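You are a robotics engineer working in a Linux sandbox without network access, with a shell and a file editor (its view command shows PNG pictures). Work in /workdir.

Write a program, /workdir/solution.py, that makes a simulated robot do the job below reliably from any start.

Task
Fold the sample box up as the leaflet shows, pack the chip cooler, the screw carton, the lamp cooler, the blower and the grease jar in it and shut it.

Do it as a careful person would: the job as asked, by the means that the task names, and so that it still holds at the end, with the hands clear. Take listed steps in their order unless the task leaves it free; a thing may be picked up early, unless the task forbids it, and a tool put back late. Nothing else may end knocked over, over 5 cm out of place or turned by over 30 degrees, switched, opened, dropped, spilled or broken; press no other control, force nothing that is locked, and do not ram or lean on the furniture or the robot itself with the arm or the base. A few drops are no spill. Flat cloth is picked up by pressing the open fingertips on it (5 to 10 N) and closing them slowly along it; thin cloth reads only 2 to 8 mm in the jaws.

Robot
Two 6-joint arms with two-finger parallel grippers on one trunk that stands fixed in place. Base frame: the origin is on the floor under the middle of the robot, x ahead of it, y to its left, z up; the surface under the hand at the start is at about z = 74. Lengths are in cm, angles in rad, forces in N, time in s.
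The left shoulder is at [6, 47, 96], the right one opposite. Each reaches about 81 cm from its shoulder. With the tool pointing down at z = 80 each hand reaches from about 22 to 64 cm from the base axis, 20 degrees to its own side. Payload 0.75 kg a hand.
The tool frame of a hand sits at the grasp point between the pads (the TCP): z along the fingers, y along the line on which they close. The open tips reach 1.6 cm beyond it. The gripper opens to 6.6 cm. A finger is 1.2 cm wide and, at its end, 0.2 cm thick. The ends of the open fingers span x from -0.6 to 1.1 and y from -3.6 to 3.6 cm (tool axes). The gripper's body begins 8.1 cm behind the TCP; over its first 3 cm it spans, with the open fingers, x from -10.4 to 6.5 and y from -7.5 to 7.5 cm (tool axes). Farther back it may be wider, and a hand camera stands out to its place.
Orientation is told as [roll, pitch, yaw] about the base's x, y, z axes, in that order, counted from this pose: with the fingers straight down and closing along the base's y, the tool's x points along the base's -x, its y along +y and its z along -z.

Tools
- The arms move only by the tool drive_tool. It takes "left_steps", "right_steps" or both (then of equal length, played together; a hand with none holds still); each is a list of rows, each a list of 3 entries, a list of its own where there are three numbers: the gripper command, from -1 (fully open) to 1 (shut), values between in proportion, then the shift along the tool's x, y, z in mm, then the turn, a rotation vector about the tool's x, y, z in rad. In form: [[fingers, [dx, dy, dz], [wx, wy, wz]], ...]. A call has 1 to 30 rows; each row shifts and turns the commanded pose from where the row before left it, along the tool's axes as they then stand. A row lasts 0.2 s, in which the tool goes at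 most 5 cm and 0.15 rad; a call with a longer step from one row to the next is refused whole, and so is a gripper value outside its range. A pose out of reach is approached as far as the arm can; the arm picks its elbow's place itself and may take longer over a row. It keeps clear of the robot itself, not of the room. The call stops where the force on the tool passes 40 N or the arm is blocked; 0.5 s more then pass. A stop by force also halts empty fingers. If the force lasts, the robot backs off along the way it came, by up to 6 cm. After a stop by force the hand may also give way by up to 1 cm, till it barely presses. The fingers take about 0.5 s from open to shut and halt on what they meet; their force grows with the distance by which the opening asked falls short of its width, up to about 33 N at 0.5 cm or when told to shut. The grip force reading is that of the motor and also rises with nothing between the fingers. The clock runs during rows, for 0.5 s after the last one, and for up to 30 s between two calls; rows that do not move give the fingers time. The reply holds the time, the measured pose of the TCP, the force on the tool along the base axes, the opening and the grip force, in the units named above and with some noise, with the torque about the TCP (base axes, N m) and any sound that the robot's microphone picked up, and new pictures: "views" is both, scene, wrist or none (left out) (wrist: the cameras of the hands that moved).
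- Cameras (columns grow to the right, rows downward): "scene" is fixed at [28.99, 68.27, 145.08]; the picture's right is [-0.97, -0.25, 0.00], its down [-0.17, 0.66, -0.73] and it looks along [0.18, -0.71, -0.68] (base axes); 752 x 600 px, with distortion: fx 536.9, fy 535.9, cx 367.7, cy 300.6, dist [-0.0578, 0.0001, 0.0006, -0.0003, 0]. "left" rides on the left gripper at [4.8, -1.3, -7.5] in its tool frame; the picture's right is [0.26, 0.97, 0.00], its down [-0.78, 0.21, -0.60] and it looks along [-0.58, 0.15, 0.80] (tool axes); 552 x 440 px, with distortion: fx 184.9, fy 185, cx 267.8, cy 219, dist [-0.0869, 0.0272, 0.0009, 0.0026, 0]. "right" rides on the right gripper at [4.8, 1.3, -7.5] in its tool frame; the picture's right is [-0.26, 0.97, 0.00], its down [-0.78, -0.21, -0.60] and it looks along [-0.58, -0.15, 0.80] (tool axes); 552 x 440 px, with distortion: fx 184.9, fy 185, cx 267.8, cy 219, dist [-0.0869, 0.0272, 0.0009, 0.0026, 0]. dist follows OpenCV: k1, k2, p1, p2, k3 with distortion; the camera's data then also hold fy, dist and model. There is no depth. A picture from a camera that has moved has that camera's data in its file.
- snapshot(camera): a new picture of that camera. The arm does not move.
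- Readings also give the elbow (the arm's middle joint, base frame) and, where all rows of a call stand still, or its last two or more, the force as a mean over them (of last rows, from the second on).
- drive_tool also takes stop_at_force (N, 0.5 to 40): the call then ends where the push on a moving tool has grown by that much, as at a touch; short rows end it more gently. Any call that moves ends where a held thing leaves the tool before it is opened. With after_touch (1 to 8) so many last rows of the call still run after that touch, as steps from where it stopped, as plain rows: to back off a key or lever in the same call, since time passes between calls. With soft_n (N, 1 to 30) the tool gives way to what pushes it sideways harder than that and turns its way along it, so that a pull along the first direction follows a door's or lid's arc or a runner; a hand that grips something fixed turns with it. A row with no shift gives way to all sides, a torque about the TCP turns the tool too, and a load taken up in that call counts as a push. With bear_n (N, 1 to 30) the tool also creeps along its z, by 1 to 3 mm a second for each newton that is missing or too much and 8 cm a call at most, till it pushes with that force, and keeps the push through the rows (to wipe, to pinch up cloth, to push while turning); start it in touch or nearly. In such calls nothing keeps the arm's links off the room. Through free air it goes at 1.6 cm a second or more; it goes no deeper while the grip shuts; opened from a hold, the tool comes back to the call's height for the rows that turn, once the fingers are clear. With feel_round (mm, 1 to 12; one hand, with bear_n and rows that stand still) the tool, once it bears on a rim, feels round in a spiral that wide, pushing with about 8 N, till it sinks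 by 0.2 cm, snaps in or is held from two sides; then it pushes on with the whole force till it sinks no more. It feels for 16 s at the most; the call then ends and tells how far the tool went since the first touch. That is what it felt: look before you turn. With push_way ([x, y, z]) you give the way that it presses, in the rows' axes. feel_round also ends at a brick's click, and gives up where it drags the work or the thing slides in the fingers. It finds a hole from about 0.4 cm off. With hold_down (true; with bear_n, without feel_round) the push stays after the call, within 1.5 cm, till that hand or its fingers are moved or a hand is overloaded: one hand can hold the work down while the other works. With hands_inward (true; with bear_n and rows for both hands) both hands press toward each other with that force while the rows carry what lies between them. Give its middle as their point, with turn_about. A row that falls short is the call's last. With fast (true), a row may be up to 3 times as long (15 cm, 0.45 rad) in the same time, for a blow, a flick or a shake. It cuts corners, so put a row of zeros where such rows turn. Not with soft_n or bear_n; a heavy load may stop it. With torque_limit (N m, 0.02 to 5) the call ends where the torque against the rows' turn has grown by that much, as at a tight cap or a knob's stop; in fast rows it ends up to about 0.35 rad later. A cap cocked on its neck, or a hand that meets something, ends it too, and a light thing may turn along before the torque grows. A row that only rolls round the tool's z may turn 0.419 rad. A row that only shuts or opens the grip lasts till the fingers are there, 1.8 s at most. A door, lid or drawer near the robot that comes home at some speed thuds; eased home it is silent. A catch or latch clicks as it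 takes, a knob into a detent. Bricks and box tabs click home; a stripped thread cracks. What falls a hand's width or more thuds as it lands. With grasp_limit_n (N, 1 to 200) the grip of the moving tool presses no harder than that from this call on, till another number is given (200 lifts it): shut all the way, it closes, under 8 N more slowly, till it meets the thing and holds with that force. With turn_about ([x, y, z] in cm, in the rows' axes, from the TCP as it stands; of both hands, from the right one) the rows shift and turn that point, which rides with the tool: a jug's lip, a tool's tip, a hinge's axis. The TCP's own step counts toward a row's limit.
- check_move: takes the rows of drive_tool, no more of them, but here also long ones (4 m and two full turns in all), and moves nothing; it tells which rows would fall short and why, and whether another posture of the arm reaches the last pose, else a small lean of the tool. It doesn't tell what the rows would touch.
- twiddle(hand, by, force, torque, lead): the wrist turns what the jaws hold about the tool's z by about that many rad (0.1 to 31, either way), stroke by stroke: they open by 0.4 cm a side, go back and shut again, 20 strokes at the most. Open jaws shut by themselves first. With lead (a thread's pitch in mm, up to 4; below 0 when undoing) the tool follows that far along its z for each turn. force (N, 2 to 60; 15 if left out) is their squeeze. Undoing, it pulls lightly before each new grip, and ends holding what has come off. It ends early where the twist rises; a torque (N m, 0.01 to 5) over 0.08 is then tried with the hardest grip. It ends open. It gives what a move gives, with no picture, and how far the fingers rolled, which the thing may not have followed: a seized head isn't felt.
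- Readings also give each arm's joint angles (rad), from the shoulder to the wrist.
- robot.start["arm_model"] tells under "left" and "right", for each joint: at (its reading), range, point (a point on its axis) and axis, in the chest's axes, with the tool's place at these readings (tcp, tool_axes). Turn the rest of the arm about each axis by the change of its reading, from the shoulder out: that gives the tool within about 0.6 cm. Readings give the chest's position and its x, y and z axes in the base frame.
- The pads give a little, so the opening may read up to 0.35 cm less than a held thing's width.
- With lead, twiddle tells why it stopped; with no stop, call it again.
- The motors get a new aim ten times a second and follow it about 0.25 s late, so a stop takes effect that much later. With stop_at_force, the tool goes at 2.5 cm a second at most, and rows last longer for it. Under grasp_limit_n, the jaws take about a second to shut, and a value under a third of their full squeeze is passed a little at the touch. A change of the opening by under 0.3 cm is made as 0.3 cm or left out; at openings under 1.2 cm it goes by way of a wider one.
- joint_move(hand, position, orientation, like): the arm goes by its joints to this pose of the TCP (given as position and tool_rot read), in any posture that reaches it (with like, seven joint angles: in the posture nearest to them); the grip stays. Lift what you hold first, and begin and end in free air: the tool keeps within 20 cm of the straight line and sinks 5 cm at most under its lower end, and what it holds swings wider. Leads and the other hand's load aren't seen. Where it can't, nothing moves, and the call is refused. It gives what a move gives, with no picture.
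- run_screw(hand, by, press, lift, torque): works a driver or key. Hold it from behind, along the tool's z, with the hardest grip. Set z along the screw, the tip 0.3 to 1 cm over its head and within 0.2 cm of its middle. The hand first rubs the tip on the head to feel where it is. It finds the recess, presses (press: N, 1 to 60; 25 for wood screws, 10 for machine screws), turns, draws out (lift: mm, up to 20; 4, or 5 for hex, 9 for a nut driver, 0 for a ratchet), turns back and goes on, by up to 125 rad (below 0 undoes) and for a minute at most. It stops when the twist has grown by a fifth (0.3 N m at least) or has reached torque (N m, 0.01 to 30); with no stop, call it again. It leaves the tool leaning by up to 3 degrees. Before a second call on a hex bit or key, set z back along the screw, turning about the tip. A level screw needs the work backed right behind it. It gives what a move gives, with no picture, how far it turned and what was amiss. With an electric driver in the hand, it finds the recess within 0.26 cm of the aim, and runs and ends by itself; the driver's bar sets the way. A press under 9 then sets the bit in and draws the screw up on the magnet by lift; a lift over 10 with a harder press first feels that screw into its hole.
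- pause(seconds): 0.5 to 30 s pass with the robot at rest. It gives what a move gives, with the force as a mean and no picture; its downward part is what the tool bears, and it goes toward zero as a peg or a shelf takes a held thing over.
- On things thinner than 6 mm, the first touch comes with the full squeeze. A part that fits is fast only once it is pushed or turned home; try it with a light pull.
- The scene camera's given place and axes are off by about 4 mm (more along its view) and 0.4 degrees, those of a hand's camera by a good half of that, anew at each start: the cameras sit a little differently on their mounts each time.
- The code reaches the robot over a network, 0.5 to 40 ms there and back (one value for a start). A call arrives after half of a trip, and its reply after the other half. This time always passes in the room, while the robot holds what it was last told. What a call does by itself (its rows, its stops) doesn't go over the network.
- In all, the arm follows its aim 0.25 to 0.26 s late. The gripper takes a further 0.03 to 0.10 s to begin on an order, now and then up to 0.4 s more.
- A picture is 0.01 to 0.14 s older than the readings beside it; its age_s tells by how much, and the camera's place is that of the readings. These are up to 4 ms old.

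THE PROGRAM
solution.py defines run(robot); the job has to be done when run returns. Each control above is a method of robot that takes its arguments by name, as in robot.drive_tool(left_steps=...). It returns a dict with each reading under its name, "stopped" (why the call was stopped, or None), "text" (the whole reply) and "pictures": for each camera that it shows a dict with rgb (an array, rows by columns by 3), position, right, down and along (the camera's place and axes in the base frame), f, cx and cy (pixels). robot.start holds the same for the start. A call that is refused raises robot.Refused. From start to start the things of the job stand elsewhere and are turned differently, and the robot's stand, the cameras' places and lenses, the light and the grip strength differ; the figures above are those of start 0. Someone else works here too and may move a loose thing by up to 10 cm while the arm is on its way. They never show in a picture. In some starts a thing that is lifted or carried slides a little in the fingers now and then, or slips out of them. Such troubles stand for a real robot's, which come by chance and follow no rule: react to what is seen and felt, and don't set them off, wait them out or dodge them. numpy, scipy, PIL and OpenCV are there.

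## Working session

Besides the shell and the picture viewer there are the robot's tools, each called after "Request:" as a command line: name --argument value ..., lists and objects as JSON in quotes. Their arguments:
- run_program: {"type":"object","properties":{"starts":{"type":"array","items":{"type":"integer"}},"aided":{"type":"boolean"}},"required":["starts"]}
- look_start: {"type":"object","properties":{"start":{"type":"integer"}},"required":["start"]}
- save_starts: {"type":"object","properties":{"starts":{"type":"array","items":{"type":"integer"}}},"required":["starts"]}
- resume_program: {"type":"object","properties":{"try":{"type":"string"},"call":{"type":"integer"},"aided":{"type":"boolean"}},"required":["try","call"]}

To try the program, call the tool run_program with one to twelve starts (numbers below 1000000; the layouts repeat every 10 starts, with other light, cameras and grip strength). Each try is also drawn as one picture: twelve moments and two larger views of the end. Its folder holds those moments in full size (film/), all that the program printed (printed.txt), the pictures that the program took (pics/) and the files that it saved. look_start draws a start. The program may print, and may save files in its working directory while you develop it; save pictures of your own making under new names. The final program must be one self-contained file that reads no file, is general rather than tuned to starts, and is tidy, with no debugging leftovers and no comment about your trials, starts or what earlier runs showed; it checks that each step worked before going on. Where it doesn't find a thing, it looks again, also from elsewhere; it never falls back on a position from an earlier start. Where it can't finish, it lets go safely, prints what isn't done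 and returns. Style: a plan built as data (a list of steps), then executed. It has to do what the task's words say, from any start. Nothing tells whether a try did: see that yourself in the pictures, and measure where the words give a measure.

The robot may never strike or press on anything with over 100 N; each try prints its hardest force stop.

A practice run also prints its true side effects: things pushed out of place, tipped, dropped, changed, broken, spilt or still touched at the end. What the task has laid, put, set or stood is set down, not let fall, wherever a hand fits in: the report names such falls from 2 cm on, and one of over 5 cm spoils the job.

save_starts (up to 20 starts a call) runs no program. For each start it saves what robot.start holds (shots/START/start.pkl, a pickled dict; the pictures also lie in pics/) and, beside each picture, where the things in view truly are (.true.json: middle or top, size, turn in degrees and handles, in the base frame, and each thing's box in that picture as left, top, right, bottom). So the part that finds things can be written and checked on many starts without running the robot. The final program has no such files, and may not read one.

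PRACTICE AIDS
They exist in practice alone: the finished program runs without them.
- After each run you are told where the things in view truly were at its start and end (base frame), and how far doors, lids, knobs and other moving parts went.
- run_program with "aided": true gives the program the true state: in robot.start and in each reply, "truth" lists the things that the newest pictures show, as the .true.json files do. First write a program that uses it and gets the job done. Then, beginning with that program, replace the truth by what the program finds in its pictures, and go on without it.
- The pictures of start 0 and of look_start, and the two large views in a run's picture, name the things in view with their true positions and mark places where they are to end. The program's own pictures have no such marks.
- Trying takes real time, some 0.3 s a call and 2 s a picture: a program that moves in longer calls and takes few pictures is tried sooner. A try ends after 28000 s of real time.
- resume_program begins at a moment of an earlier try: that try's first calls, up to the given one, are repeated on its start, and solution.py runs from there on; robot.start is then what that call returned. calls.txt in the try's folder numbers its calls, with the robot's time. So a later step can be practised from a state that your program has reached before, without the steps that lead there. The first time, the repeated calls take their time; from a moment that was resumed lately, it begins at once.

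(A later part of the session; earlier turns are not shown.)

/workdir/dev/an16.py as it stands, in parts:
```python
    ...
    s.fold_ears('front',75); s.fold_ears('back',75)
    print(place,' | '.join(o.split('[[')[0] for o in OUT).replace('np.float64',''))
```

Request:
run_program --starts '[0,3,6,9]' --aided true

```text
start 0: the program ran to its end; ended at 460 s after 257 calls; force stops 1, the hardest at 40 N; side effects: none; picture: runs/096_start0/film.png
truly, at the start (base frame, cm): sample box middle [41.3, 3.5, 74.1], turned 4.0 degrees; chip cooler middle [34.8, -24.4, 75.2], turned -83.0 degrees; sample box inside top [41.3, 3.7, 74.3], turned 4.0 degrees; screw carton middle [39.9, -33.1, 75.1], turned -101.0 degrees; lamp cooler middle [47.6, -24.3, 75.2], turned -84.0 degrees; blower middle [55.8, -20.5, 75.0], turned -103.0 degrees; grease jar middle [53.2, -37.1, 75.4], turned -64.0 degrees; sample box left side middle [28.6, 2.6, 74.1], turned to 0.0 degrees (shut 90.0, open 0.0); sample box front wall middle [42.1, -7.7, 74.1], turned to -0.0 degrees (shut 90.0, open 0.0); sample box left front ear middle [29.4, -8.6, 74.1], turned to -0.0 degrees (shut 90.0, open 0.0); sample box back wall middle [40.6, 14.7, 74.1], turned to -0.0 degrees (shut 90.0, open 0.0); sample box left back ear middle [27.9, 13.8, 74.1], turned to 0.0 degrees (shut 90.0, open 0.0); sample box wall top middle [42.3, -10.6, 74.1], turned to -0.0 degrees (shut 90.0, open 0.0); sample box inner wall middle [42.5, -13.4, 74.1], turned to -0.0 degrees (shut 90.0, open 0.0); sample box right side middle [54.0, 4.4, 74.1], turned to 0.0 degrees (shut 90.0, open 0.0); sample box right front ear middle [54.8, -6.9, 74.1], turned to -0.0 degrees (shut 90.0, open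 0.0)
truly, at the end (base frame, cm): sample box middle [42.2, 1.4, 74.2], turned -15.0 degrees; chip cooler middle [34.8, -24.4, 75.2], turned -83.0 degrees; sample box inside top [42.2, 1.6, 74.3], turned -15.0 degrees; screw carton middle [39.9, -33.1, 75.1], turned -101.0 degrees; lamp cooler middle [47.6, -24.3, 75.2], turned -84.0 degrees; blower middle [55.8, -20.5, 75.0], turned -103.0 degrees; grease jar middle [53.2, -37.1, 75.4], turned -64.0 degrees; sample box wall top middle [40.0, -6.6, 79.3], turned to 79.6 degrees (shut 90.0, open 0.0); sample box inner wall middle [40.1, -6.3, 76.9], turned to 99.5 degrees (shut 90.0, open 0.0); sample box front wall middle [39.9, -6.9, 76.7], turned to 89.5 degrees (shut 90.0, open 0.0); sample box left side middle [32.3, 4.1, 76.7], turned to 88.8 degrees (shut 90.0, open 0.0); sample box right side middle [52.0, -1.3, 76.7], turned to 88.8 degrees (shut 90.0, open 0.0); sample box right back ear middle [51.5, 7.7, 76.8], turned to 86.2 degrees (shut 90.0, open 0.0); sample box left back ear middle [37.3, 11.6, 76.8], turned to 86.1 degrees (shut 90.0, open 0.0); sample box back wall middle [45.1, 12.3, 74.1], turned to -0.0 degrees (shut 90.0, open 0.0); sample box leaflet middle [76.8, 0.7, 87.3], turned -92.0 degrees
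truly, parts that move: sample box left side turns from 90 (shut) to 0 (open) degrees: 0 at the start, 0 to 140.9 on the way, 88.8 at the end; sample box front wall turns from 90 (shut) to 0 (open) degrees: -0 at the start, -0 to 90.6 on the way, 89.5 at the end; sample box left front ear turns from 90 (shut) to 0 (open) degrees: -0 at the start, -10.1 to 166.1 on the way, 89.6 at the end; sample box back wall turns from 90 (shut) to 0 (open) degrees: -0 at the start, -1.6 to 8.9 on the way, -0 at the end; sample box left back ear turns from 90 (shut) to 0 (open) degrees: 0 at the start, -10.3 to 166 on the way, 86.1 at the end; sample box wall top turns from 90 (shut) to 0 (open) degrees: -0 at the start, -0 to 79.7 on the way, 79.6 at the end; sample box inner wall turns from 90 (shut) to 0 (open) degrees: -0 at the start, -0 to 125.3 on the way, 99.5 at the end; sample box right side turns from 90 (shut) to 0 (open) degrees: 0 at the start, 0 to 142.5 on the way, 88.8 at the end

start 3: the program ran to its end; ended at 492 s after 279 calls; force stops 0; side effects: none; picture: runs/096_start3/film.png
truly, at the start (base frame, cm): sample box middle [43.2, 5.6, 74.1], turned 6.0 degrees; chip cooler middle [33.5, -22.9, 75.2], turned -62.0 degrees; sample box inside top [43.2, 5.8, 74.3], turned 6.0 degrees; screw carton middle [35.7, -34.8, 75.1], turned -73.0 degrees; lamp cooler middle [47.2, -22.1, 75.2], turned -85.0 degrees; blower middle [55.6, -20.0, 75.0], turned -75.0 degrees; grease jar middle [54.6, -37.5, 75.4], turned -120.0 degrees; sample box left side middle [30.6, 4.4, 74.1], turned to 0.0 degrees (shut 90.0, open 0.0); sample box left front ear middle [31.7, -6.8, 74.1], turned to -0.0 degrees (shut 90.0, open 0.0); sample box left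 back ear middle [29.5, 15.5, 74.1], turned to 0.0 degrees (shut 90.0, open 0.0); sample box front wall middle [44.3, -5.6, 74.1], turned to -0.0 degrees (shut 90.0, open 0.0); sample box back wall middle [42.1, 16.8, 74.1], turned to -0.0 degrees (shut 90.0, open 0.0); sample box wall top middle [44.6, -8.5, 74.1], turned to -0.0 degrees (shut 90.0, open 0.0); sample box inner wall middle [44.9, -11.3, 74.1], turned to -0.0 degrees (shut 90.0, open 0.0); sample box left lid wing middle [29.4, 26.6, 74.1], turned to 0.0 degrees (shut 90.0, open 0.0); sample box lid middle [41.1, 27.4, 74.1], turned to 0.0 degrees (shut 90.0, open 0.0)
truly, at the end (base frame, cm): sample box middle [41.3, 1.0, 74.2], turned -16.0 degrees; chip cooler middle [33.5, -22.9, 75.2], turned -62.0 degrees; sample box inside top [41.4, 1.2, 74.3], turned -16.0 degrees; screw carton middle [35.7, -34.8, 75.1], turned -73.0 degrees; lamp cooler middle [47.2, -22.1, 75.2], turned -85.0 degrees; blower middle [55.6, -20.0, 75.0], turned -75.0 degrees; grease jar middle [54.6, -37.5, 75.4], turned -120.0 degrees; sample box wall top middle [39.0, -7.0, 79.3], turned to 78.3 degrees (shut 90.0, open 0.0); sample box inner wall middle [39.1, -6.6, 76.9], turned to 100.7 degrees (shut 90.0, open 0.0); sample box front wall middle [38.9, -7.3, 76.7], turned to 89.6 degrees (shut 90.0, open 0.0); sample box left side middle [31.5, 3.9, 76.7], turned to 88.8 degrees (shut 90.0, open 0.0); sample box right side middle [51.1, -1.8, 76.7], turned to 88.8 degrees (shut 90.0, open 0.0); sample box right back ear middle [50.7, 7.1, 76.8], turned to 88.8 degrees (shut 90.0, open 0.0); sample box left back ear middle [36.6, 11.1, 76.8], turned to 89.6 degrees (shut 90.0, open 0.0); sample box back wall middle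 [44.4, 11.8, 74.1], turned to -0.0 degrees (shut 90.0, open 0.0); sample box lid middle [47.4, 22.1, 74.1], turned to 0.0 degrees (shut 90.0, open 0.0)
truly, parts that move: sample box left side turns from 90 (shut) to 0 (open) degrees: 0 at the start, 0 to 138.8 on the way, 88.8 at the end; sample box left front ear turns from 90 (shut) to 0 (open) degrees: -0 at the start, -6.4 to 169.2 on the way, 89.6 at the end; sample box left back ear turns from 90 (shut) to 0 (open) degrees: 0 at the start, -6.5 to 164.6 on the way, 89.6 at the end; sample box front wall turns from 90 (shut) to 0 (open) degrees: -0 at the start, -0 to 90.6 on the way, 89.6 at the end; sample box back wall turns from 90 (shut) to 0 (open) degrees: -0 at the start, -1.7 to 8.2 on the way, -0 at the end; sample box wall top turns from 90 (shut) to 0 (open) degrees: -0 at the start, -0 to 80 on the way, 78.3 at the end; sample box inner wall turns from 90 (shut) to 0 (open) degrees: -0 at the start, -0 to 126.4 on the way, 100.7 at the end; sample box left lid wing turns from 90 (shut) to 0 (open) degrees: 0 at the start, 0 to 0 on the way, 0 at the end

start 6: the program ran to its end; ended at 536 s after 301 calls; force stops 0; side effects: none; picture: runs/096_start6/film.png
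truly, at the start (base frame, cm): sample box middle [46.0, 6.7, 74.1], turned -11.0 degrees; chip cooler middle [38.1, -25.0, 75.2], turned -96.0 degrees; sample box inside top [46.1, 6.9, 74.3], turned -11.0 degrees; screw carton middle [50.5, -34.7, 75.1], turned -117.0 degrees; lamp cooler middle [48.2, -24.3, 75.2], turned -84.0 degrees; blower middle [61.3, -17.0, 75.0], turned -97.0 degrees; grease jar middle [57.6, -36.2, 75.4], turned -120.0 degrees; sample box left side middle [33.6, 9.2, 74.1], turned to 0.0 degrees (shut 90.0, open 0.0); sample box left front ear middle [31.4, -1.8, 74.1], turned to -0.0 degrees (shut 90.0, open 0.0); sample box front wall middle [43.8, -4.3, 74.1], turned to -0.0 degrees (shut 90.0, open 0.0); sample box wall top middle [43.3, -7.1, 74.1], turned to -0.0 degrees (shut 90.0, open 0.0); sample box inner wall middle [42.7, -9.9, 74.1], turned to -0.0 degrees (shut 90.0, open 0.0); sample box left back ear middle [35.8, 20.2, 74.1], turned to 0.0 degrees (shut 90.0, open 0.0); sample box back wall middle [48.3, 17.7, 74.1], turned to -0.0 degrees (shut 90.0, open 0.0); sample box right side middle [58.5, 4.2, 74.1], turned to 0.0 degrees (shut 90.0, open 0.0); sample box right front ear middle [56.3, -6.8, 74.1], turned to -0.0 degrees (shut 90.0, open 0.0)
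truly, at the end (base frame, cm): sample box middle [41.9, 1.0, 74.2], turned -17.0 degrees; chip cooler middle [38.1, -25.0, 75.2], turned -96.0 degrees; sample box inside top [41.9, 1.2, 74.3], turned -17.0 degrees; screw carton middle [50.5, -34.7, 75.1], turned -117.0 degrees; lamp cooler middle [48.2, -24.3, 75.2], turned -84.0 degrees; blower middle [61.3, -17.0, 75.0], turned -97.0 degrees; grease jar middle [57.6, -36.2, 75.4], turned -120.0 degrees; sample box wall top middle [39.4, -6.9, 79.3], turned to 79.4 degrees (shut 90.0, open 0.0); sample box left front ear middle [32.5, -4.8, 76.8], turned to 89.6 degrees (shut 90.0, open 0.0); sample box inner wall middle [39.5, -6.6, 76.9], turned to 99.7 degrees (shut 90.0, open 0.0); sample box front wall middle [39.3, -7.2, 76.7], turned to 89.5 degrees (shut 90.0, open 0.0); sample box right side middle [51.6, -2.0, 76.7], turned to 88.8 degrees (shut 90.0, open 0.0); sample box left side middle [32.1, 4.1, 76.7], turned to 88.8 degrees (shut 90.0, open 0.0); sample box right back ear middle [51.4, 7.0, 76.8], turned to 86.8 degrees (shut 90.0, open 0.0); sample box left back ear middle [37.4, 11.4, 76.8], turned to 85.4 degrees (shut 90.0, open 0.0); sample box back wall middle [45.2, 11.8, 74.1], turned to -0.0 degrees (shut 90.0, open 0.0)
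truly, parts that move: sample box left side turns from 90 (shut) to 0 (open) degrees: 0 at the start, 0 to 139.6 on the way, 88.8 at the end; sample box left front ear turns from 90 (shut) to 0 (open) degrees: -0 at the start, -7.4 to 165.6 on the way, 89.6 at the end; sample box front wall turns from 90 (shut) to 0 (open) degrees: -0 at the start, -0 to 90.6 on the way, 89.5 at the end; sample box wall top turns from 90 (shut) to 0 (open) degrees: -0 at the start, -0 to 79.4 on the way, 79.4 at the end; sample box inner wall turns from 90 (shut) to 0 (open) degrees: -0 at the start, -0 to 126 on the way, 99.7 at the end; sample box left back ear turns from 90 (shut) to 0 (open) degrees: 0 at the start, -7.6 to 165.3 on the way, 85.4 at the end; sample box back wall turns from 90 (shut) to 0 (open) degrees: -0 at the start, -1.8 to 7.5 on the way, -0 at the end; sample box right side turns from 90 (shut) to 0 (open) degrees: 0 at the start, 0 to 141.9 on the way, 88.8 at the end

start 9: the program ran to its end; ended at 546 s after 308 calls; force stops 1, the hardest at 40 N; side effects: none; picture: runs/096_start9/film.png
truly, at the start (base frame, cm): sample box middle [42.6, 2.2, 74.1], turned -15.0 degrees; chip cooler middle [37.8, -20.7, 75.2], turned -95.0 degrees; sample box inside top [42.7, 2.4, 74.3], turned -15.0 degrees; screw carton middle [33.6, -32.4, 75.1], turned -96.0 degrees; lamp cooler middle [48.7, -23.3, 75.2], turned -96.0 degrees; blower middle [58.6, -18.1, 75.0], turned -102.0 degrees; grease jar middle [48.9, -35.5, 75.4], turned -87.0 degrees; sample box left side middle [30.3, 5.5, 74.1], turned to 0.0 degrees (shut 90.0, open 0.0); sample box left back ear middle [33.3, 16.3, 74.1], turned to 0.0 degrees (shut 90.0, open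 0.0); sample box left front ear middle [27.4, -5.3, 74.1], turned to -0.0 degrees (shut 90.0, open 0.0); sample box back wall middle [45.6, 13.0, 74.1], turned to -0.0 degrees (shut 90.0, open 0.0); sample box front wall middle [39.7, -8.6, 74.1], turned to -0.0 degrees (shut 90.0, open 0.0); sample box wall top middle [38.9, -11.4, 74.1], turned to -0.0 degrees (shut 90.0, open 0.0); sample box inner wall middle [38.2, -14.2, 74.1], turned to -0.0 degrees (shut 90.0, open 0.0); sample box right side middle [54.9, -1.1, 74.1], turned to 0.0 degrees (shut 90.0, open 0.0); sample box left lid wing middle [37.2, 26.7, 74.1], turned to 0.0 degrees (shut 90.0, open 0.0)
truly, at the end (base frame, cm): sample box middle [41.5, 1.5, 74.2], turned -15.0 degrees; chip cooler middle [37.8, -20.7, 75.2], turned -95.0 degrees; sample box inside top [41.6, 1.6, 74.3], turned -15.0 degrees; screw carton middle [33.6, -32.4, 75.1], turned -96.0 degrees; blower middle [58.6, -18.1, 75.0], turned -102.0 degrees; grease jar middle [48.9, -35.5, 75.4], turned -87.0 degrees; sample box wall top middle [39.4, -6.6, 79.3], turned to 77.9 degrees (shut 90.0, open 0.0); sample box inner wall middle [39.5, -6.2, 76.9], turned to 101.1 degrees (shut 90.0, open 0.0); sample box front wall middle [39.3, -6.9, 76.7], turned to 89.6 degrees (shut 90.0, open 0.0); sample box left side middle [31.7, 4.1, 76.7], turned to 88.8 degrees (shut 90.0, open 0.0); sample box right side middle [51.4, -1.1, 76.7], turned to 88.8 degrees (shut 90.0, open 0.0); sample box right back ear middle [50.8, 7.8, 76.8], turned to 87.2 degrees (shut 90.0, open 0.0); sample box left back ear middle [36.5, 11.5, 76.8], turned to 88.6 degrees (shut 90.0, open 0.0); sample box back wall middle [44.4, 12.3, 74.1], turned to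 -0.0 degrees (shut 90.0, open 0.0); sample box leaflet middle [76.2, -0.5, 87.3], turned -94.0 degrees; sample box lid middle [47.1, 22.7, 74.1], turned to -0.0 degrees (shut 90.0, open 0.0)
truly, parts that move: sample box left side turns from 90 (shut) to 0 (open) degrees: 0 at the start, 0 to 140.2 on the way, 88.8 at the end; sample box left back ear turns from 90 (shut) to 0 (open) degrees: 0 at the start, -8.9 to 165.2 on the way, 88.6 at the end; sample box left front ear turns from 90 (shut) to 0 (open) degrees: -0 at the start, -8.7 to 166 on the way, 89.6 at the end; sample box back wall turns from 90 (shut) to 0 (open) degrees: -0 at the start, -1.8 to 7.8 on the way, -0 at the end; sample box front wall turns from 90 (shut) to 0 (open) degrees: -0 at the start, -0 to 90.6 on the way, 89.6 at the end; sample box wall top turns from 90 (shut) to 0 (open) degrees: -0 at the start, -0 to 79.5 on the way, 77.9 at the end; sample box inner wall turns from 90 (shut) to 0 (open) degrees: -0 at the start, -0 to 126.4 on the way, 101.1 at the end; sample box right side turns from 90 (shut) to 0 (open) degrees: 0 at the start, 0 to 142.6 on the way, 88.8 at the end
```

```bash
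cd /workdir/dev; ./sm 096; for k in 0 3 6 9; do W=150 ./n 096_start$k | sed -n '/== 12/,$p' | grep -v -E "take \(|jaws 1.5" | sed -E 's/ nB[0-9]+ fB[0-9]+//g; s/ fW1//; s/look#[0-9]+ ([0-9]+ [0-9.]+) .*\| d/look \1 d/' ; done; grep -B3 -A2 "STOP row" ../runs/096_start[09]/notes.txt | cut -d: -f2- | cut -c1-220 | sed 's/  */ /g'
```

```text
096_start0 2:30 3:32 4:26 5:18! 6:30 7:12 8:51 9:44 10:10 11:42 12:36 13:23 
096_start3 2:31 3:32 4:28 5:19 6:30 7:19 8:44 9:47 10:10 11:44 12:43 13:39 
096_start6 2:49 3:31 4:29 5:17 6:30 7:19 8:52 9:54 10:12 11:43 12:41 13:55 
096_start9 2:88! 3:33 4:28 5:20 6:30 7:13 8:52 9:46 10:11 11:44 12:37 13:24 
401 == 12 roll_front
411 level r tip[4.4 -7.3 4.5] err[0.4 -0.3 0.1] gap4.64 g1.3 F[-9. -10. 6.] o20/75.75 n84 f84 nF89 fF89 F87 R11 I84 [39.7 4.1 -5
415 look 449 0.99 d[-0.3 -0.3 -0.2] n84 f84 nF89 fF89 F87 R11 I84
420 took l tip[10.1 4.4 2.1] err[-0. -0.1 -0.1] gap0.16 g32.9 F[-15. 11. 4.] o5/79.70 n84 f90 nF89 fF90 F88 R11 I84 [39.7 4.1 -5.
425 look 291 1.00 d[-0.4 -0.3 -0.4] n84 f86 nF89 fF89 F88 R11 I84
429 took l tip[-10.1 2.2 1.6] err[0. 0.2 -0.3] gap0.2 g32.7 F[0. 0. 4.] o5/79.68 n89 f86 nF90 fF89 F88 R11 I85 [39.7 4.1 -5.] 
434 shut r tip[4.3 -8.1 2.8] err[0.2 0.1 0.9] gap0.88 g23.0 F[-11. -12. 7.] n90 f87 nF90 fF90 F91 R53 I124 [39.6 4.2 -5.] 
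437 == 13 seat_front (42, 1, -15)
438 press 1.2 [0.45 -0.12 -0.88]
448 look 357 1.00 d[-0.3 -0.4 -0.3] n90 f88 nF90 fF90 F90 R60 I120
453 pressed l tip[-8.1 -7.7 5.5] err[-0.1 0.3 -0.3] gap0.0 g23.2 F[-0. -10. 18.] o4/77.84 n89 f89 nF90 fF90 F90 R75 I105 [42. 1.
454 jaws 0 r tip[4.2 -8.7 2.] err[-0.1 0. 0.1] gap0.88 g8.1 F[-3. -0. 5.] o19/81.07 n89 f89 nF90 fF90 F90 R79 I101 [42.2 1.4 -
454 ODD drive_tool {'heard': 'click, click'}
460 look 576 1.00 d[-0.3 -0.3 -0.2] n89 f89 nF90 fF90 F90 R80 I100
410 == 12 roll_front
421 level r tip[4.4 -7.1 4.5] err[0.4 -0.1 0.1] gap4.75 g0.8 F[-10. -10. 7.] o18/76.03 n83 f84 nF89 fF89 F88 R12 I82 [39.1 4. -5
425 look 337 0.99 d[0.5 -0.1 -0.2] n83 f84 nF89 fF89 F88 R12 I82
429 took l tip[10.2 4.2 2.] err[0.1 -0.3 -0.2] gap0.23 g21.0 F[-8. 5. 5.] o6/79.50 n83 f88 nF89 fF90 F89 R11 I82 [39.1 4.1 -5.] 
434 look 171 0.97 d[0.4 -0.3 -0.6] n83 f86 nF89 fF90 F89 R11 I82
440 took l tip[-10.2 2. 1.6] err[-0.1 0. -0.3] gap0.23 g21.2 F[-0. 1. 4.] o5/79.41 n88 f85 nF90 fF90 F89 R11 I83 [39. 4.1 -5.
444 shut r tip[4.3 -7.7 3.] err[0.3 0.5 1.1] gap1.75 g15.0 F[-5. -5. 10.] n89 f87 nF90 fF90 F90 R31 I126 [39. 4.1 -5.] 
445 shut r tip[4.3 -7.7 3.] err[0.3 0.5 1.1] gap1.71 g14.7 F[-3. -5. 10.] n89 f87 nF90 fF90 F90 R31 I126 [39. 4.1 -5.] 
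446 shut r tip[4.3 -7.7 3.] err[0.3 0.5 1.] gap1.71 g13.9 F[-4. -5. 10.] n89 f87 nF90 fF90 F90 R32 I126 [39. 4.1 -5.] 
447 shut r tip[4.3 -7.7 3.] err[0.3 0.5 1.] gap1.67 g13.2 F[-3. -6. 11.] n89 f87 nF90 fF90 F90 R32 I126 [39. 4.1 -5.] 
449 shut r tip[4.3 -7.9 2.8] err[0.3 0.4 0.9] gap1.37 g21.1 F[5. 5. 11.] n89 f87 nF90 fF90 F90 R39 I126 [39. 4.1 -5.] 
450 shut r tip[4.3 -8. 2.8] err[0.3 0.3 0.9] gap1.22 g18.5 F[4. 3. 10.] n89 f87 nF90 fF90 F90 R44 I125 [39. 4.1 -5.] 
453 == 13 seat_front (42, 1, -15)
455 press 1.2 [0.45 -0.12 -0.88]
465 look 233 0.97 d[0.5 -0.2 -0.4] n89 f88 nF90 fF90 F90 R60 I120
470 pressed l tip[-8.2 -7.9 5.6] err[-0.2 0.1 -0.1] gap0.0 g16.1 F[-1. -9. 23.] o7/77.56 n88 f88 nF90 fF90 F90 R70 I108 [41. 1.6 -
471 jaws 0 r tip[4.4 -8.5 2.] err[0. 0.3 0.1] gap1.03 g10.7 F[2. 4. 6.] o22/81.39 n88 f88 nF90 fF90 F90 R70 I108 [41.1 1.5 -14.]
474 jaws 0 r tip[4.5 -8.8 1.8] err[0.1 -0. -0.1] gap0.84 g21.2 F[-7. -5. 5.] o21/81.38 n88 f88 nF90 fF90 F90 R70 I110 [41.2 1.3 
478 pressed l tip[-8.2 -8.1 5.6] err[-0.2 -0.2 -0.1] gap0.0 g16.4 F[-0. -13. 22.] o4/77.11 n88 f88 nF90 fF90 F90 R70 I109 [41.2 1.
480 jaws 0 r tip[4.5 -8.9 1.5] err[0.1 -0.1 -0.4] gap0.95 g11.3 F[-8. -7. 2.] o21/81.38 n88 f88 nF90 fF90 F90 R69 I109 [41.2 1.2 
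482 jaws 0 r tip[4.5 -9.1 1.5] err[0.1 -0.3 -0.5] gap0.84 g21.1 F[0. 0. 5.] o22/81.36 n88 f88 nF90 fF90 F90 R70 I110 [41.3 1. -16
487 pressed l tip[-8. -7.4 5.5] err[0. 0.1 -0.2] gap0.0 g16.5 F[-1. -10. 20.] o3/76.95 n89 f89 nF90 fF90 F90 R78 I101 [41.3 1.
487 ODD drive_tool {'heard': 'click, click'}
488 jaws 0 r tip[4.5 -9.1 1.4] err[0.1 -0.3 -0.5] gap0.87 g9.8 F[7. 6. 8.] o20/81.25 n89 f89 nF90 fF90 F90 R80 I100 [41.3 1. -16.
492 look 433 0.94 d[0.4 -0.3 -0.] n89 f89 nF90 fF90 F90 R78 I101
440 == 12 roll_front
450 level r tip[4.3 -7.3 4.2] err[0.3 -0.3 -0.1] gap4.74 g1.0 F[-7. -8. 7.] o18/75.78 n83 f85 nF89 fF90 F88 R11 I85 [39.7 4.1 -5.]
455 look 321 1.00 d[0.2 -0. -0.3] n83 f85 nF89 fF90 F89 R11 I86
459 took l tip[10.2 4.4 2.2] err[0. -0.1 0.] gap0.22 g25.0 F[-12. 9. 3.] o5/79.22 n83 f88 nF89 fF90 F89 R11 I87 [39.8 4.1 -5.
466 look 222 1.00 d[0.1 -0.1 -0.8] n83 f85 nF90 fF90 F89 R11 I87
470 took l tip[-10.3 2.1 1.7] err[-0.2 0.1 -0.2] gap0.19 g25.0 F[-1. 2. 4.] o4/79.17 n89 f85 nF90 fF90 F89 R11 I87 [39.8 4.1 -5.
474 shut r tip[4.4 -8.2 2.6] err[0.2 0.1 0.7] gap1.18 g18.4 F[-13. -15. 9.] n89 f87 nF90 fF90 F90 R46 I124 [39.8 4.2 -5.] 
475 shut r tip[4.4 -8.2 2.6] err[0.2 0.1 0.7] gap1.12 g16.1 F[-12. -15. 9.] n89 f87 nF90 fF90 F90 R48 I124 [39.8 4.2 -5.] 
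476 shut r tip[4.4 -8.2 2.6] err[0.2 0.1 0.7] gap1.08 g15.9 F[-11. -14. 9.] n90 f87 nF90 fF90 F90 R49 I124 [39.8 4.2 -5.] 
478 shut r tip[4.4 -8.3 2.5] err[0.3 -0. 0.6] gap0.84 g25.1 F[-18. -20. 10.] n90 f88 nF90 fF90 F91 R56 I123 [39.8 4.2 -5.] 
481 == 13 seat_front (42, 1, -15)
483 press 1.1 [0.45 -0.12 -0.88]
493 look 266 0.97 d[0.3 -0. -0.3] n90 f88 nF90 fF90 F90 R60 I120 K-2
498 pressed l tip[-8.2 -7.7 5.6] err[-0.2 0.3 -0.1] gap0.0 g19.2 F[-1. -10. 21.] o7/77.74 n88 f88 nF90 fF90 F90 R70 I108 [41.7 1.
499 jaws 0 r tip[4.3 -8.8 2.] err[0.1 0.4 0.1] gap0.99 g6.6 F[-7. -5. 5.] o20/81.22 n88 f88 nF90 fF90 F90 R70 I108 [41.8 1.7 -15.
502 jaws 0 r tip[4.3 -9.1 1.7] err[0.1 0.1 -0.3] gap0.84 g25.1 F[-1. 1. 7.] o20/81.20 n88 f88 nF90 fF90 F90 R70 I110 [41.9 1.4 
506 pressed l tip[-8.1 -7.8 5.6] err[-0.1 0.1 -0.1] gap0.0 g19.7 F[0. -5. 20.] o3/77.04 n88 f88 nF90 fF90 F90 R70 I109 [41.9 1.4 -
508 jaws 0 r tip[4.3 -9.2 1.4] err[0.1 -0. -0.5] gap0.99 g9.0 F[-0. 1. 4.] o21/81.22 n88 f88 nF90 fF90 F90 R69 I109 [42. 1.3 -
511 jaws 0 r tip[4.4 -9.4 1.3] err[0.1 -0.2 -0.6] gap0.84 g25.3 F[-0. 1. 4.] o20/81.21 n88 f88 nF90 fF90 F90 R70 I110 [42. 1.2 
515 pressed l tip[-8.1 -6.1 3.5] err[-0.1 1.5 -2.3] gap0.0 g19.7 F[2. -8. 10.] o4/76.94 n88 f88 nF90 fF90 F90 R63 I111 [42. 1. -18
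517 jaws 0 r tip[4.3 -9.5 1.4] err[0.1 -0.3 -0.6] gap0.87 g12.2 F[-9. -10. 2.] o9/79.10 n88 f88 nF90 fF90 F90 R63 I116 [42. 1.
520 jaws 0 r tip[4.3 -9.5 1.3] err[0.1 -0.3 -0.7] gap0.84 g24.9 F[-0. -0. 3.] o9/79.06 n88 f88 nF90 fF90 F90 R69 I111 [41.8 1.2 -
524 pressed l tip[-8.1 -8.1 5.6] err[-0.1 0.3 -0.1] gap0.0 g19.7 F[-2. -6. 23.] o2/76.82 n88 f88 nF90 fF90 F90 R69 I109 [41.8 1.2 -
525 jaws 0 r tip[4.3 -9.5 1.2] err[0.1 -0.3 -0.7] gap1.02 g5.9 F[8. 8. 5.] o22/81.24 n88 f88 nF90 fF90 F90 R69 I109 [41.9 1.1 -17.
528 jaws 0 r tip[4.2 -9.6 1.2] err[0. -0.4 -0.7] gap0.84 g25.2 F[-0. -1. 4.] o23/81.23 n88 f88 nF90 fF90 F90 R70 I110 [41.9 1. 
531 ODD drive_tool {'heard': 'click, click'}
532 pressed l tip[-7.9 -7.6 5.3] err[0.1 0.3 -0.4] gap0.0 g19.5 F[-1. -13. 23.] o3/76.78 n89 f89 nF90 fF90 F90 R79 I100 [41.9 1.
536 look 445 1.00 d[0.2 -0.2 -0.2] n89 f89 nF90 fF90 F90 R79 I100
485 == 12 roll_front
495 level r tip[4.4 -7.2 4.4] err[0.4 -0.3 0.] gap4.67 g1.3 F[-8. -10. 6.] o21/75.76 n84 f85 nF89 fF89 F86 R9 I88 [39. 4.2 -5.
499 look 330 1.00 d[0.5 -0.2 0.2] n84 f85 nF89 fF89 F87 R9 I88
503 took l tip[10.1 4.3 2.1] err[-0. -0.2 -0.] gap0.19 g28.4 F[-9. 7. 4.] o5/79.36 n84 f88 nF89 fF89 F87 R9 I88 [39.1 4.2 -5.] 
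510 look 203 1.00 d[0.3 -0.2 -0.2] n84 f86 nF89 fF89 F88 R9 I88
514 took l tip[-10.2 2.1 1.7] err[-0. 0.1 -0.2] gap0.19 g28.6 F[-1. 1. 6.] o4/79.31 n90 f86 nF90 fF89 F88 R9 I88 [39.1 4.2 -5. 
518 shut r tip[4.4 -8. 2.9] err[0.4 0.3 1.] gap1.25 g17.4 F[-10. -12. 9.] n90 f87 nF90 fF89 F90 R44 I125 [39.1 4.2 -5.] 
519 shut r tip[4.4 -8.1 2.8] err[0.4 0.2 0.9] gap0.99 g28.1 F[-6. -8. 11.] n90 f87 nF90 fF89 F91 R49 I125 [39.1 4.2 -5.] 
522 == 13 seat_front (42, 1, -15)
523 press 1.3 [0.45 -0.12 -0.88]
535 look 236 1.00 d[0.4 -0.2 -0.] n90 f88 nF90 fF89 F90 R59 I120
540 pressed l tip[-8.1 -7.7 5.5] err[-0.1 0.2 -0.2] gap0.0 g21.9 F[2. -9. 17.] o6/77.54 n89 f89 nF90 fF89 F90 R75 I105 [41.4 1.8 -
540 ODD drive_tool {'heard': 'click, click'}
541 jaws 0 r tip[4.3 -8.7 1.8] err[0.1 0.2 -0.1] gap0.86 g15.8 F[-4. -2. 6.] o18/81.28 n89 f89 nF90 fF89 F90 R80 I101 [41.5 1.5 
546 look 490 1.00 d[0.3 -0.3 0.2] n89 f89 nF90 fF89 F90 R78 I101
```

```bash
cd /workdir/dev; f(){ sed -E 's/np.float64//g; s/  */ /g; s/ fW1//; s/look#[0-9]+ ([0-9]+ [0-9.]+) .*\| d/look \1 d/' | cut -c1-170; }; for k in 0 9; do grep -B4 -A3 "STOP stopped" ../runs/096_start$k/notes.txt | f; echo; done; for k in 0 3 6 9; do sed -n '/== 10/,/== 12/p' ../runs/096_start$k/notes.txt | grep -E "look|front|upright" | f | sed -E 's/tip\[[^]]*\] //'; done; sed -n '/== 2/,/== 3/p' ../runs/096_start9/notes.txt | f
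```

```text
203 pinned [-0.3 0.1] [ 4.7 -0.1] gap5.04 g0.1 F[ 22. -10. 8.] n84 f28 fF1 [39.3 21.8 3. ] 
204 half [-0.2 0.1] [ 2.9 -0.1] gap3.16 g1.3 F[22. -9. 10.] n84 f48 fF1 [39.2 21.8 3. ] 
206 shut [-0.2 0.1] [0. 0.1] gap0.2 g32.8 F[15. -8. 11.] n84 f87 fF1 [39.1 21.8 3. ] 
208 over [-0.4 0.4] [-0.2 0.5] gap0.32 g33.3 F[ 10. -10. 1.] n84 f111 fF1 [38.9 21.7 2. ] 
208 STOP stopped in row 2 (left hand): the force on the tool passed its limit at 40 N (the readings
212 look 295 0.98 d[-0.3 -0.3 -0. ] n83 f57 fF1
212 == 6 turn_side far (39, 21, 2)
212 take ('far', -2, 1, 0) 3.4

125 press right 0.4 tilt 20 gap 2.7
130 look 196 0.66 d[ 0.4 0.4 -0.4] 
134 held r tip[11.6 -6.9 0.4] err[0.1 0.1 0.1] gap0.0 g22.5 F[ 8. 4. 18.] [ 42.6 2.2 -15. ] 
134 look 348 0.99 d[ 0.3 -0.2 -0.4] 
139 STOP stopped in row 7 (left hand): the force on the tool passed its limit at 40 N (the readings
142 lifted l tip[-13. 3.3 0.3] err[0. 0. 0.] gap6.59 g0.1 F[ 1. -4. 1.] o11/75.77 [ 42.6 2.2 -15. ] 
147 wedged l tip[-9.8 3. 7.4] err[1.2 0. 1.3] gap6.59 g0.1 F[ 5. -9. -6.] o12/75.77 [ 42.6 2.2 -15. ] 
149 scooped l tip[-8.8 2.9 11. ] err[ 0.3 -0.1 0.8] gap6.59 g0.1 F[ 7. -11. -6.] o13/75.78 [ 42.6 2.2 -15. ] 
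--
269 look 295 0.93 d[ 0.4 -0.3 -0.2] n84 f28 fF1
269 == 5 lift_far 44 (39, 21, 2)
272 look 314 1.00 d[ 0.3 -0.3 -0.2] n84 f28 fF1
277 pinned [-0.6 0. ] [ 4.5 -0.2] gap5.09 g0.2 F[18. -7. 11.] n83 f28 fF1 [38.9 21.3 3. ] 
277 STOP stopped in row 5 (left hand): the held thing left the tool; the commanded pose is now the 
281 half [-0.7 0. ] [ 2.5 -0.1] gap3.14 g2.8 F[10. -2. 3.] n83 f46 fF1 [38.2 21.3 3. ] 
283 shut [-0.4 0. ] [-0.1 0. ] gap0.35 g5.6 F[12. -6. 5.] n83 f83 fF1 [38.5 21.3 3. ] 
286 over [-0.3 0.7] [-0. 0.9] gap0.29 g27.5 F[ 5. -7. -3.] n83 f112 fF1 [38.7 21.2 3. ] 

349 == 10 set_upright far
352 look 321 0.84 d[-0.3 -0.3 -0. ] n80 f81 nF86 fF86 nB86 fB86
359 look 288 0.84 d[-0.4 -0.3 -0.3] n80 f85 nF86 fF86 nB86 fB86
359 == 11 raise_front (39, 4, -5)
359 front (-5, -1) 14.2
369 look 270 0.72 d[-0.4 -0.3 -0.3] n80 f85 nF86 fF86 nB86 fB86
392 look 378 0.98 d[-0.2 -0.3 0.2] n84 f85 nF86 fF86 nB86 fB86 F12 R8 I68 K2
397 upright r err[ 0.3 -0.3 -0.1] gap0.16 g33.4 F[-14. -26. -3.] o20/75.76 n84 f85 nF86 fF86 nB86 fB86 F61 R6 I49 [39.7 4.1 -5. ] 
401 look 262 0.97 d[-0.3 -0.3 -0.3] n84 f85 nF86 fF86 nB86 fB86 F27 R3 I42
401 == 12 roll_front
356 == 10 set_upright far
359 look 211 0.86 d[ 0.4 -0. -0.6] n79 f81 nF87 fF88 nB90 fB89
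366 look 191 0.84 d[ 0.4 -0.1 -0. ] n79 f85 nF87 fF88 nB90 fB89
366 == 11 raise_front (39, 4, -5)
366 front (-5, -1) 14.3
376 look 198 0.71 d[ 0.3 0.3 -0.4] n79 f85 nF87 fF88 nB90 fB89
400 look 487 0.99 d[ 0.6 -0.1 0.9] n83 f84 nF87 fF88 nB90 fB89 F14 R8 I64 K2
406 upright r err[ 0.2 -0.2 -0.4] gap0.19 g20.7 F[-13. -27. -2.] o18/76.11 n83 f84 nF87 fF88 nB90 fB89 F66 R5 I43 [39.1 4. -5. ] 
410 look 200 1.00 d[ 0.4 -0.2 -0.2] n83 f84 nF87 fF88 nB90 fB89 F30 R3 I40
410 == 12 roll_front
385 == 10 set_upright far
388 look 262 0.86 d[ 0.2 -0.1 -0.4] n79 f81 nF86 fF90 nB86 fB89
397 look 282 0.89 d[ 0. -0. -0.6] n79 f85 nF86 fF90 nB86 fB89
397 == 11 raise_front (39, 4, -5)
397 front (-5, -1) 13.9
407 look 205 0.66 d[ 0.1 -0.1 -0.7] n79 f85 nF86 fF90 nB86 fB89
430 look 379 0.96 d[ 0.3 -0.2 0.2] n83 f85 nF86 fF90 nB86 fB89 F11 R8 I68 K2
436 upright r err[ 0.1 -0.4 -0.4] gap0.19 g25.2 F[-14. -25. -1.] o18/75.79 n83 f85 nF86 fF90 nB86 fB89 F63 R5 I47 [39.8 4.1 -5. ] 
440 look 167 1.00 d[ 0.2 -0.1 -0.3] n83 f85 nF86 fF90 nB86 fB89 F28 R3 I42
440 == 12 roll_front
430 == 10 set_upright far
433 look 283 0.85 d[ 0.4 -0.2 -0.1] n79 f81 nF86 fF87 nB89 fB87
441 look 286 0.89 d[ 0.3 -0.2 -0.4] n79 f85 nF86 fF87 nB89 fB87
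441 == 11 raise_front (39, 4, -5)
441 front (-5, -1) 15.1
452 look 222 0.62 d[ 0.3 -0.2 -0.3] n79 f85 nF86 fF87 nB89 fB87
475 look 428 0.98 d[ 0.5 -0.2 0.5] n84 f85 nF86 fF87 nB89 fB87 F11 R6 I71 K1
481 upright r err[ 0.3 -0.4 -0.2] gap0.19 g28.2 F[-13. -27. 1.] o21/75.76 n84 f85 nF86 fF87 nB89 fB87 F60 R4 I53 [39. 4.2 -5. ] 
485 look 198 1.00 d[ 0.4 -0.2 0. ] n84 f85 nF86 fF87 nB89 fB87 F26 R1 I46
485 == 12 roll_front
120 == 2 take_blank ((41, 9, -22), (44, 21, 4))
120 stance (3, -1) 2.2
125 press right 0.4 tilt 20 gap 2.7
130 look 196 0.66 d[ 0.4 0.4 -0.4] 
134 held r tip[11.6 -6.9 0.4] err[0.1 0.1 0.1] gap0.0 g22.5 F[ 8. 4. 18.] [ 42.6 2.2 -15. ] 
134 look 348 0.99 d[ 0.3 -0.2 -0.4] 
139 STOP stopped in row 7 (left hand): the force on the tool passed its limit at 40 N (the readings
142 lifted l tip[-13. 3.3 0.3] err[0. 0. 0.] gap6.59 g0.1 F[ 1. -4. 1.] o11/75.77 [ 42.6 2.2 -15. ] 
147 wedged l tip[-9.8 3. 7.4] err[1.2 0. 1.3] gap6.59 g0.1 F[ 5. -9. -6.] o12/75.77 [ 42.6 2.2 -15. ] 
149 scooped l tip[-8.8 2.9 11. ] err[ 0.3 -0.1 0.8] gap6.59 g0.1 F[ 7. -11. -6.] o13/75.78 [ 42.6 2.2 -15. ] 
151 pinch l tip[-9.9 2.8 11.2] err[ 0.3 -0.2 0.8] gap0.0 g21.2 F[ 6. -12. -6.] o12/75.76 [ 42.6 2.2 -15. ] 
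155 look 364 1.00 d[ 0.3 -0.3 -0.4] 
155 stance (4.5, -1) 2.2
159 press right 0.4 tilt 20 gap 2.7
160 look 242 0.72 d[ 0.4 0.4 -0.4] 
164 held r tip[11.4 -6.8 0.4] err[-0.1 0.2 0.1] gap0.0 g21.9 F[ 5. 4. 11.] [ 42.6 2.2 -15. ] 
164 look 391 0.99 d[ 0.3 -0.3 -0.4] 
171 lifted l tip[-11.5 5. 5.3] err[ 0.1 0.5 -0.3] gap6.59 g0.4 F[-0. -5. -7.] o12/75.79 n3 f9 K2 [ 43. 2.2 -16. ] 
173 wedged l tip[-11.4 5. 5.5] err[-0.4 0.5 -0.7] gap6.62 g0.3 F[-9. 2. -3.] o16/75.76 n5 f9 F2 K3 [ 43. 2.2 -16. ] 
175 scooped l tip[-9. 4.8 10.2] err[0.1 0.3 0. ] gap6.59 g0.1 F[ 6. -12. -6.] o13/75.79 n10 [ 43.1 2.1 -17. ] 
177 pinch l tip[-10.1 4.6 10.5] err[0.1 0.1 0.1] gap0.0 g21.8 F[ 6. -10. -7.] o14/75.78 n10 [ 43.1 2.1 -17. ] 
181 look 290 1.00 d[ 0.3 -0.2 0.1] n10
181 stance (3, -1) 2.2
184 press right 0.4 tilt 20 gap 2.8
186 look 234 0.80 d[ 0.2 -0.2 0. ] n10
190 held r tip[11.3 -6.9 0.4] err[-0.3 0.1 0.1] gap0.0 g22.1 F[ 3. 1. 13.] n10 [ 43.1 2.1 -17. ] 
190 look 294 1.00 d[ 0.3 -0.2 0.1] n10
197 lifted l tip[-11.1 3. 5.7] err[-0. -0. -0.2] gap6.59 g0.1 F[ 6. -12. -8.] o16/75.76 n17 f9 F2 K2 [ 43.2 2.1 -17. ] 
199 wedged l tip[-10.8 3.1 7. ] err[-0.2 0.1 -0.1] gap6.59 g0.1 F[ 3. -7. -6.] o18/75.75 n18 f12 F2 K3 [ 43.3 2.1 -17. ] 
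201 scooped l tip[-8.9 2.9 10.9] err[-0.3 -0.1 -0.3] gap6.59 g0.1 F[ 4. -12. -7.] o14/75.80 n21 f19 F3 K4 [ 43.7 1.9 -17. ] 
203 pinch l tip[-9.8 3.1 10.3] err[ 0.4 0.1 -0.1] gap0.22 g28.1 F[ 11. -14. -4.] o16/75.82 n20 f24 fF2 F3 K4 [ 44. 1.9 -16. ] 
208 look 221 0.92 d[ 0.3 -0.1 -0.8] n71 f10 fF1
208 == 3 crease_far (41, 9, -22)
```

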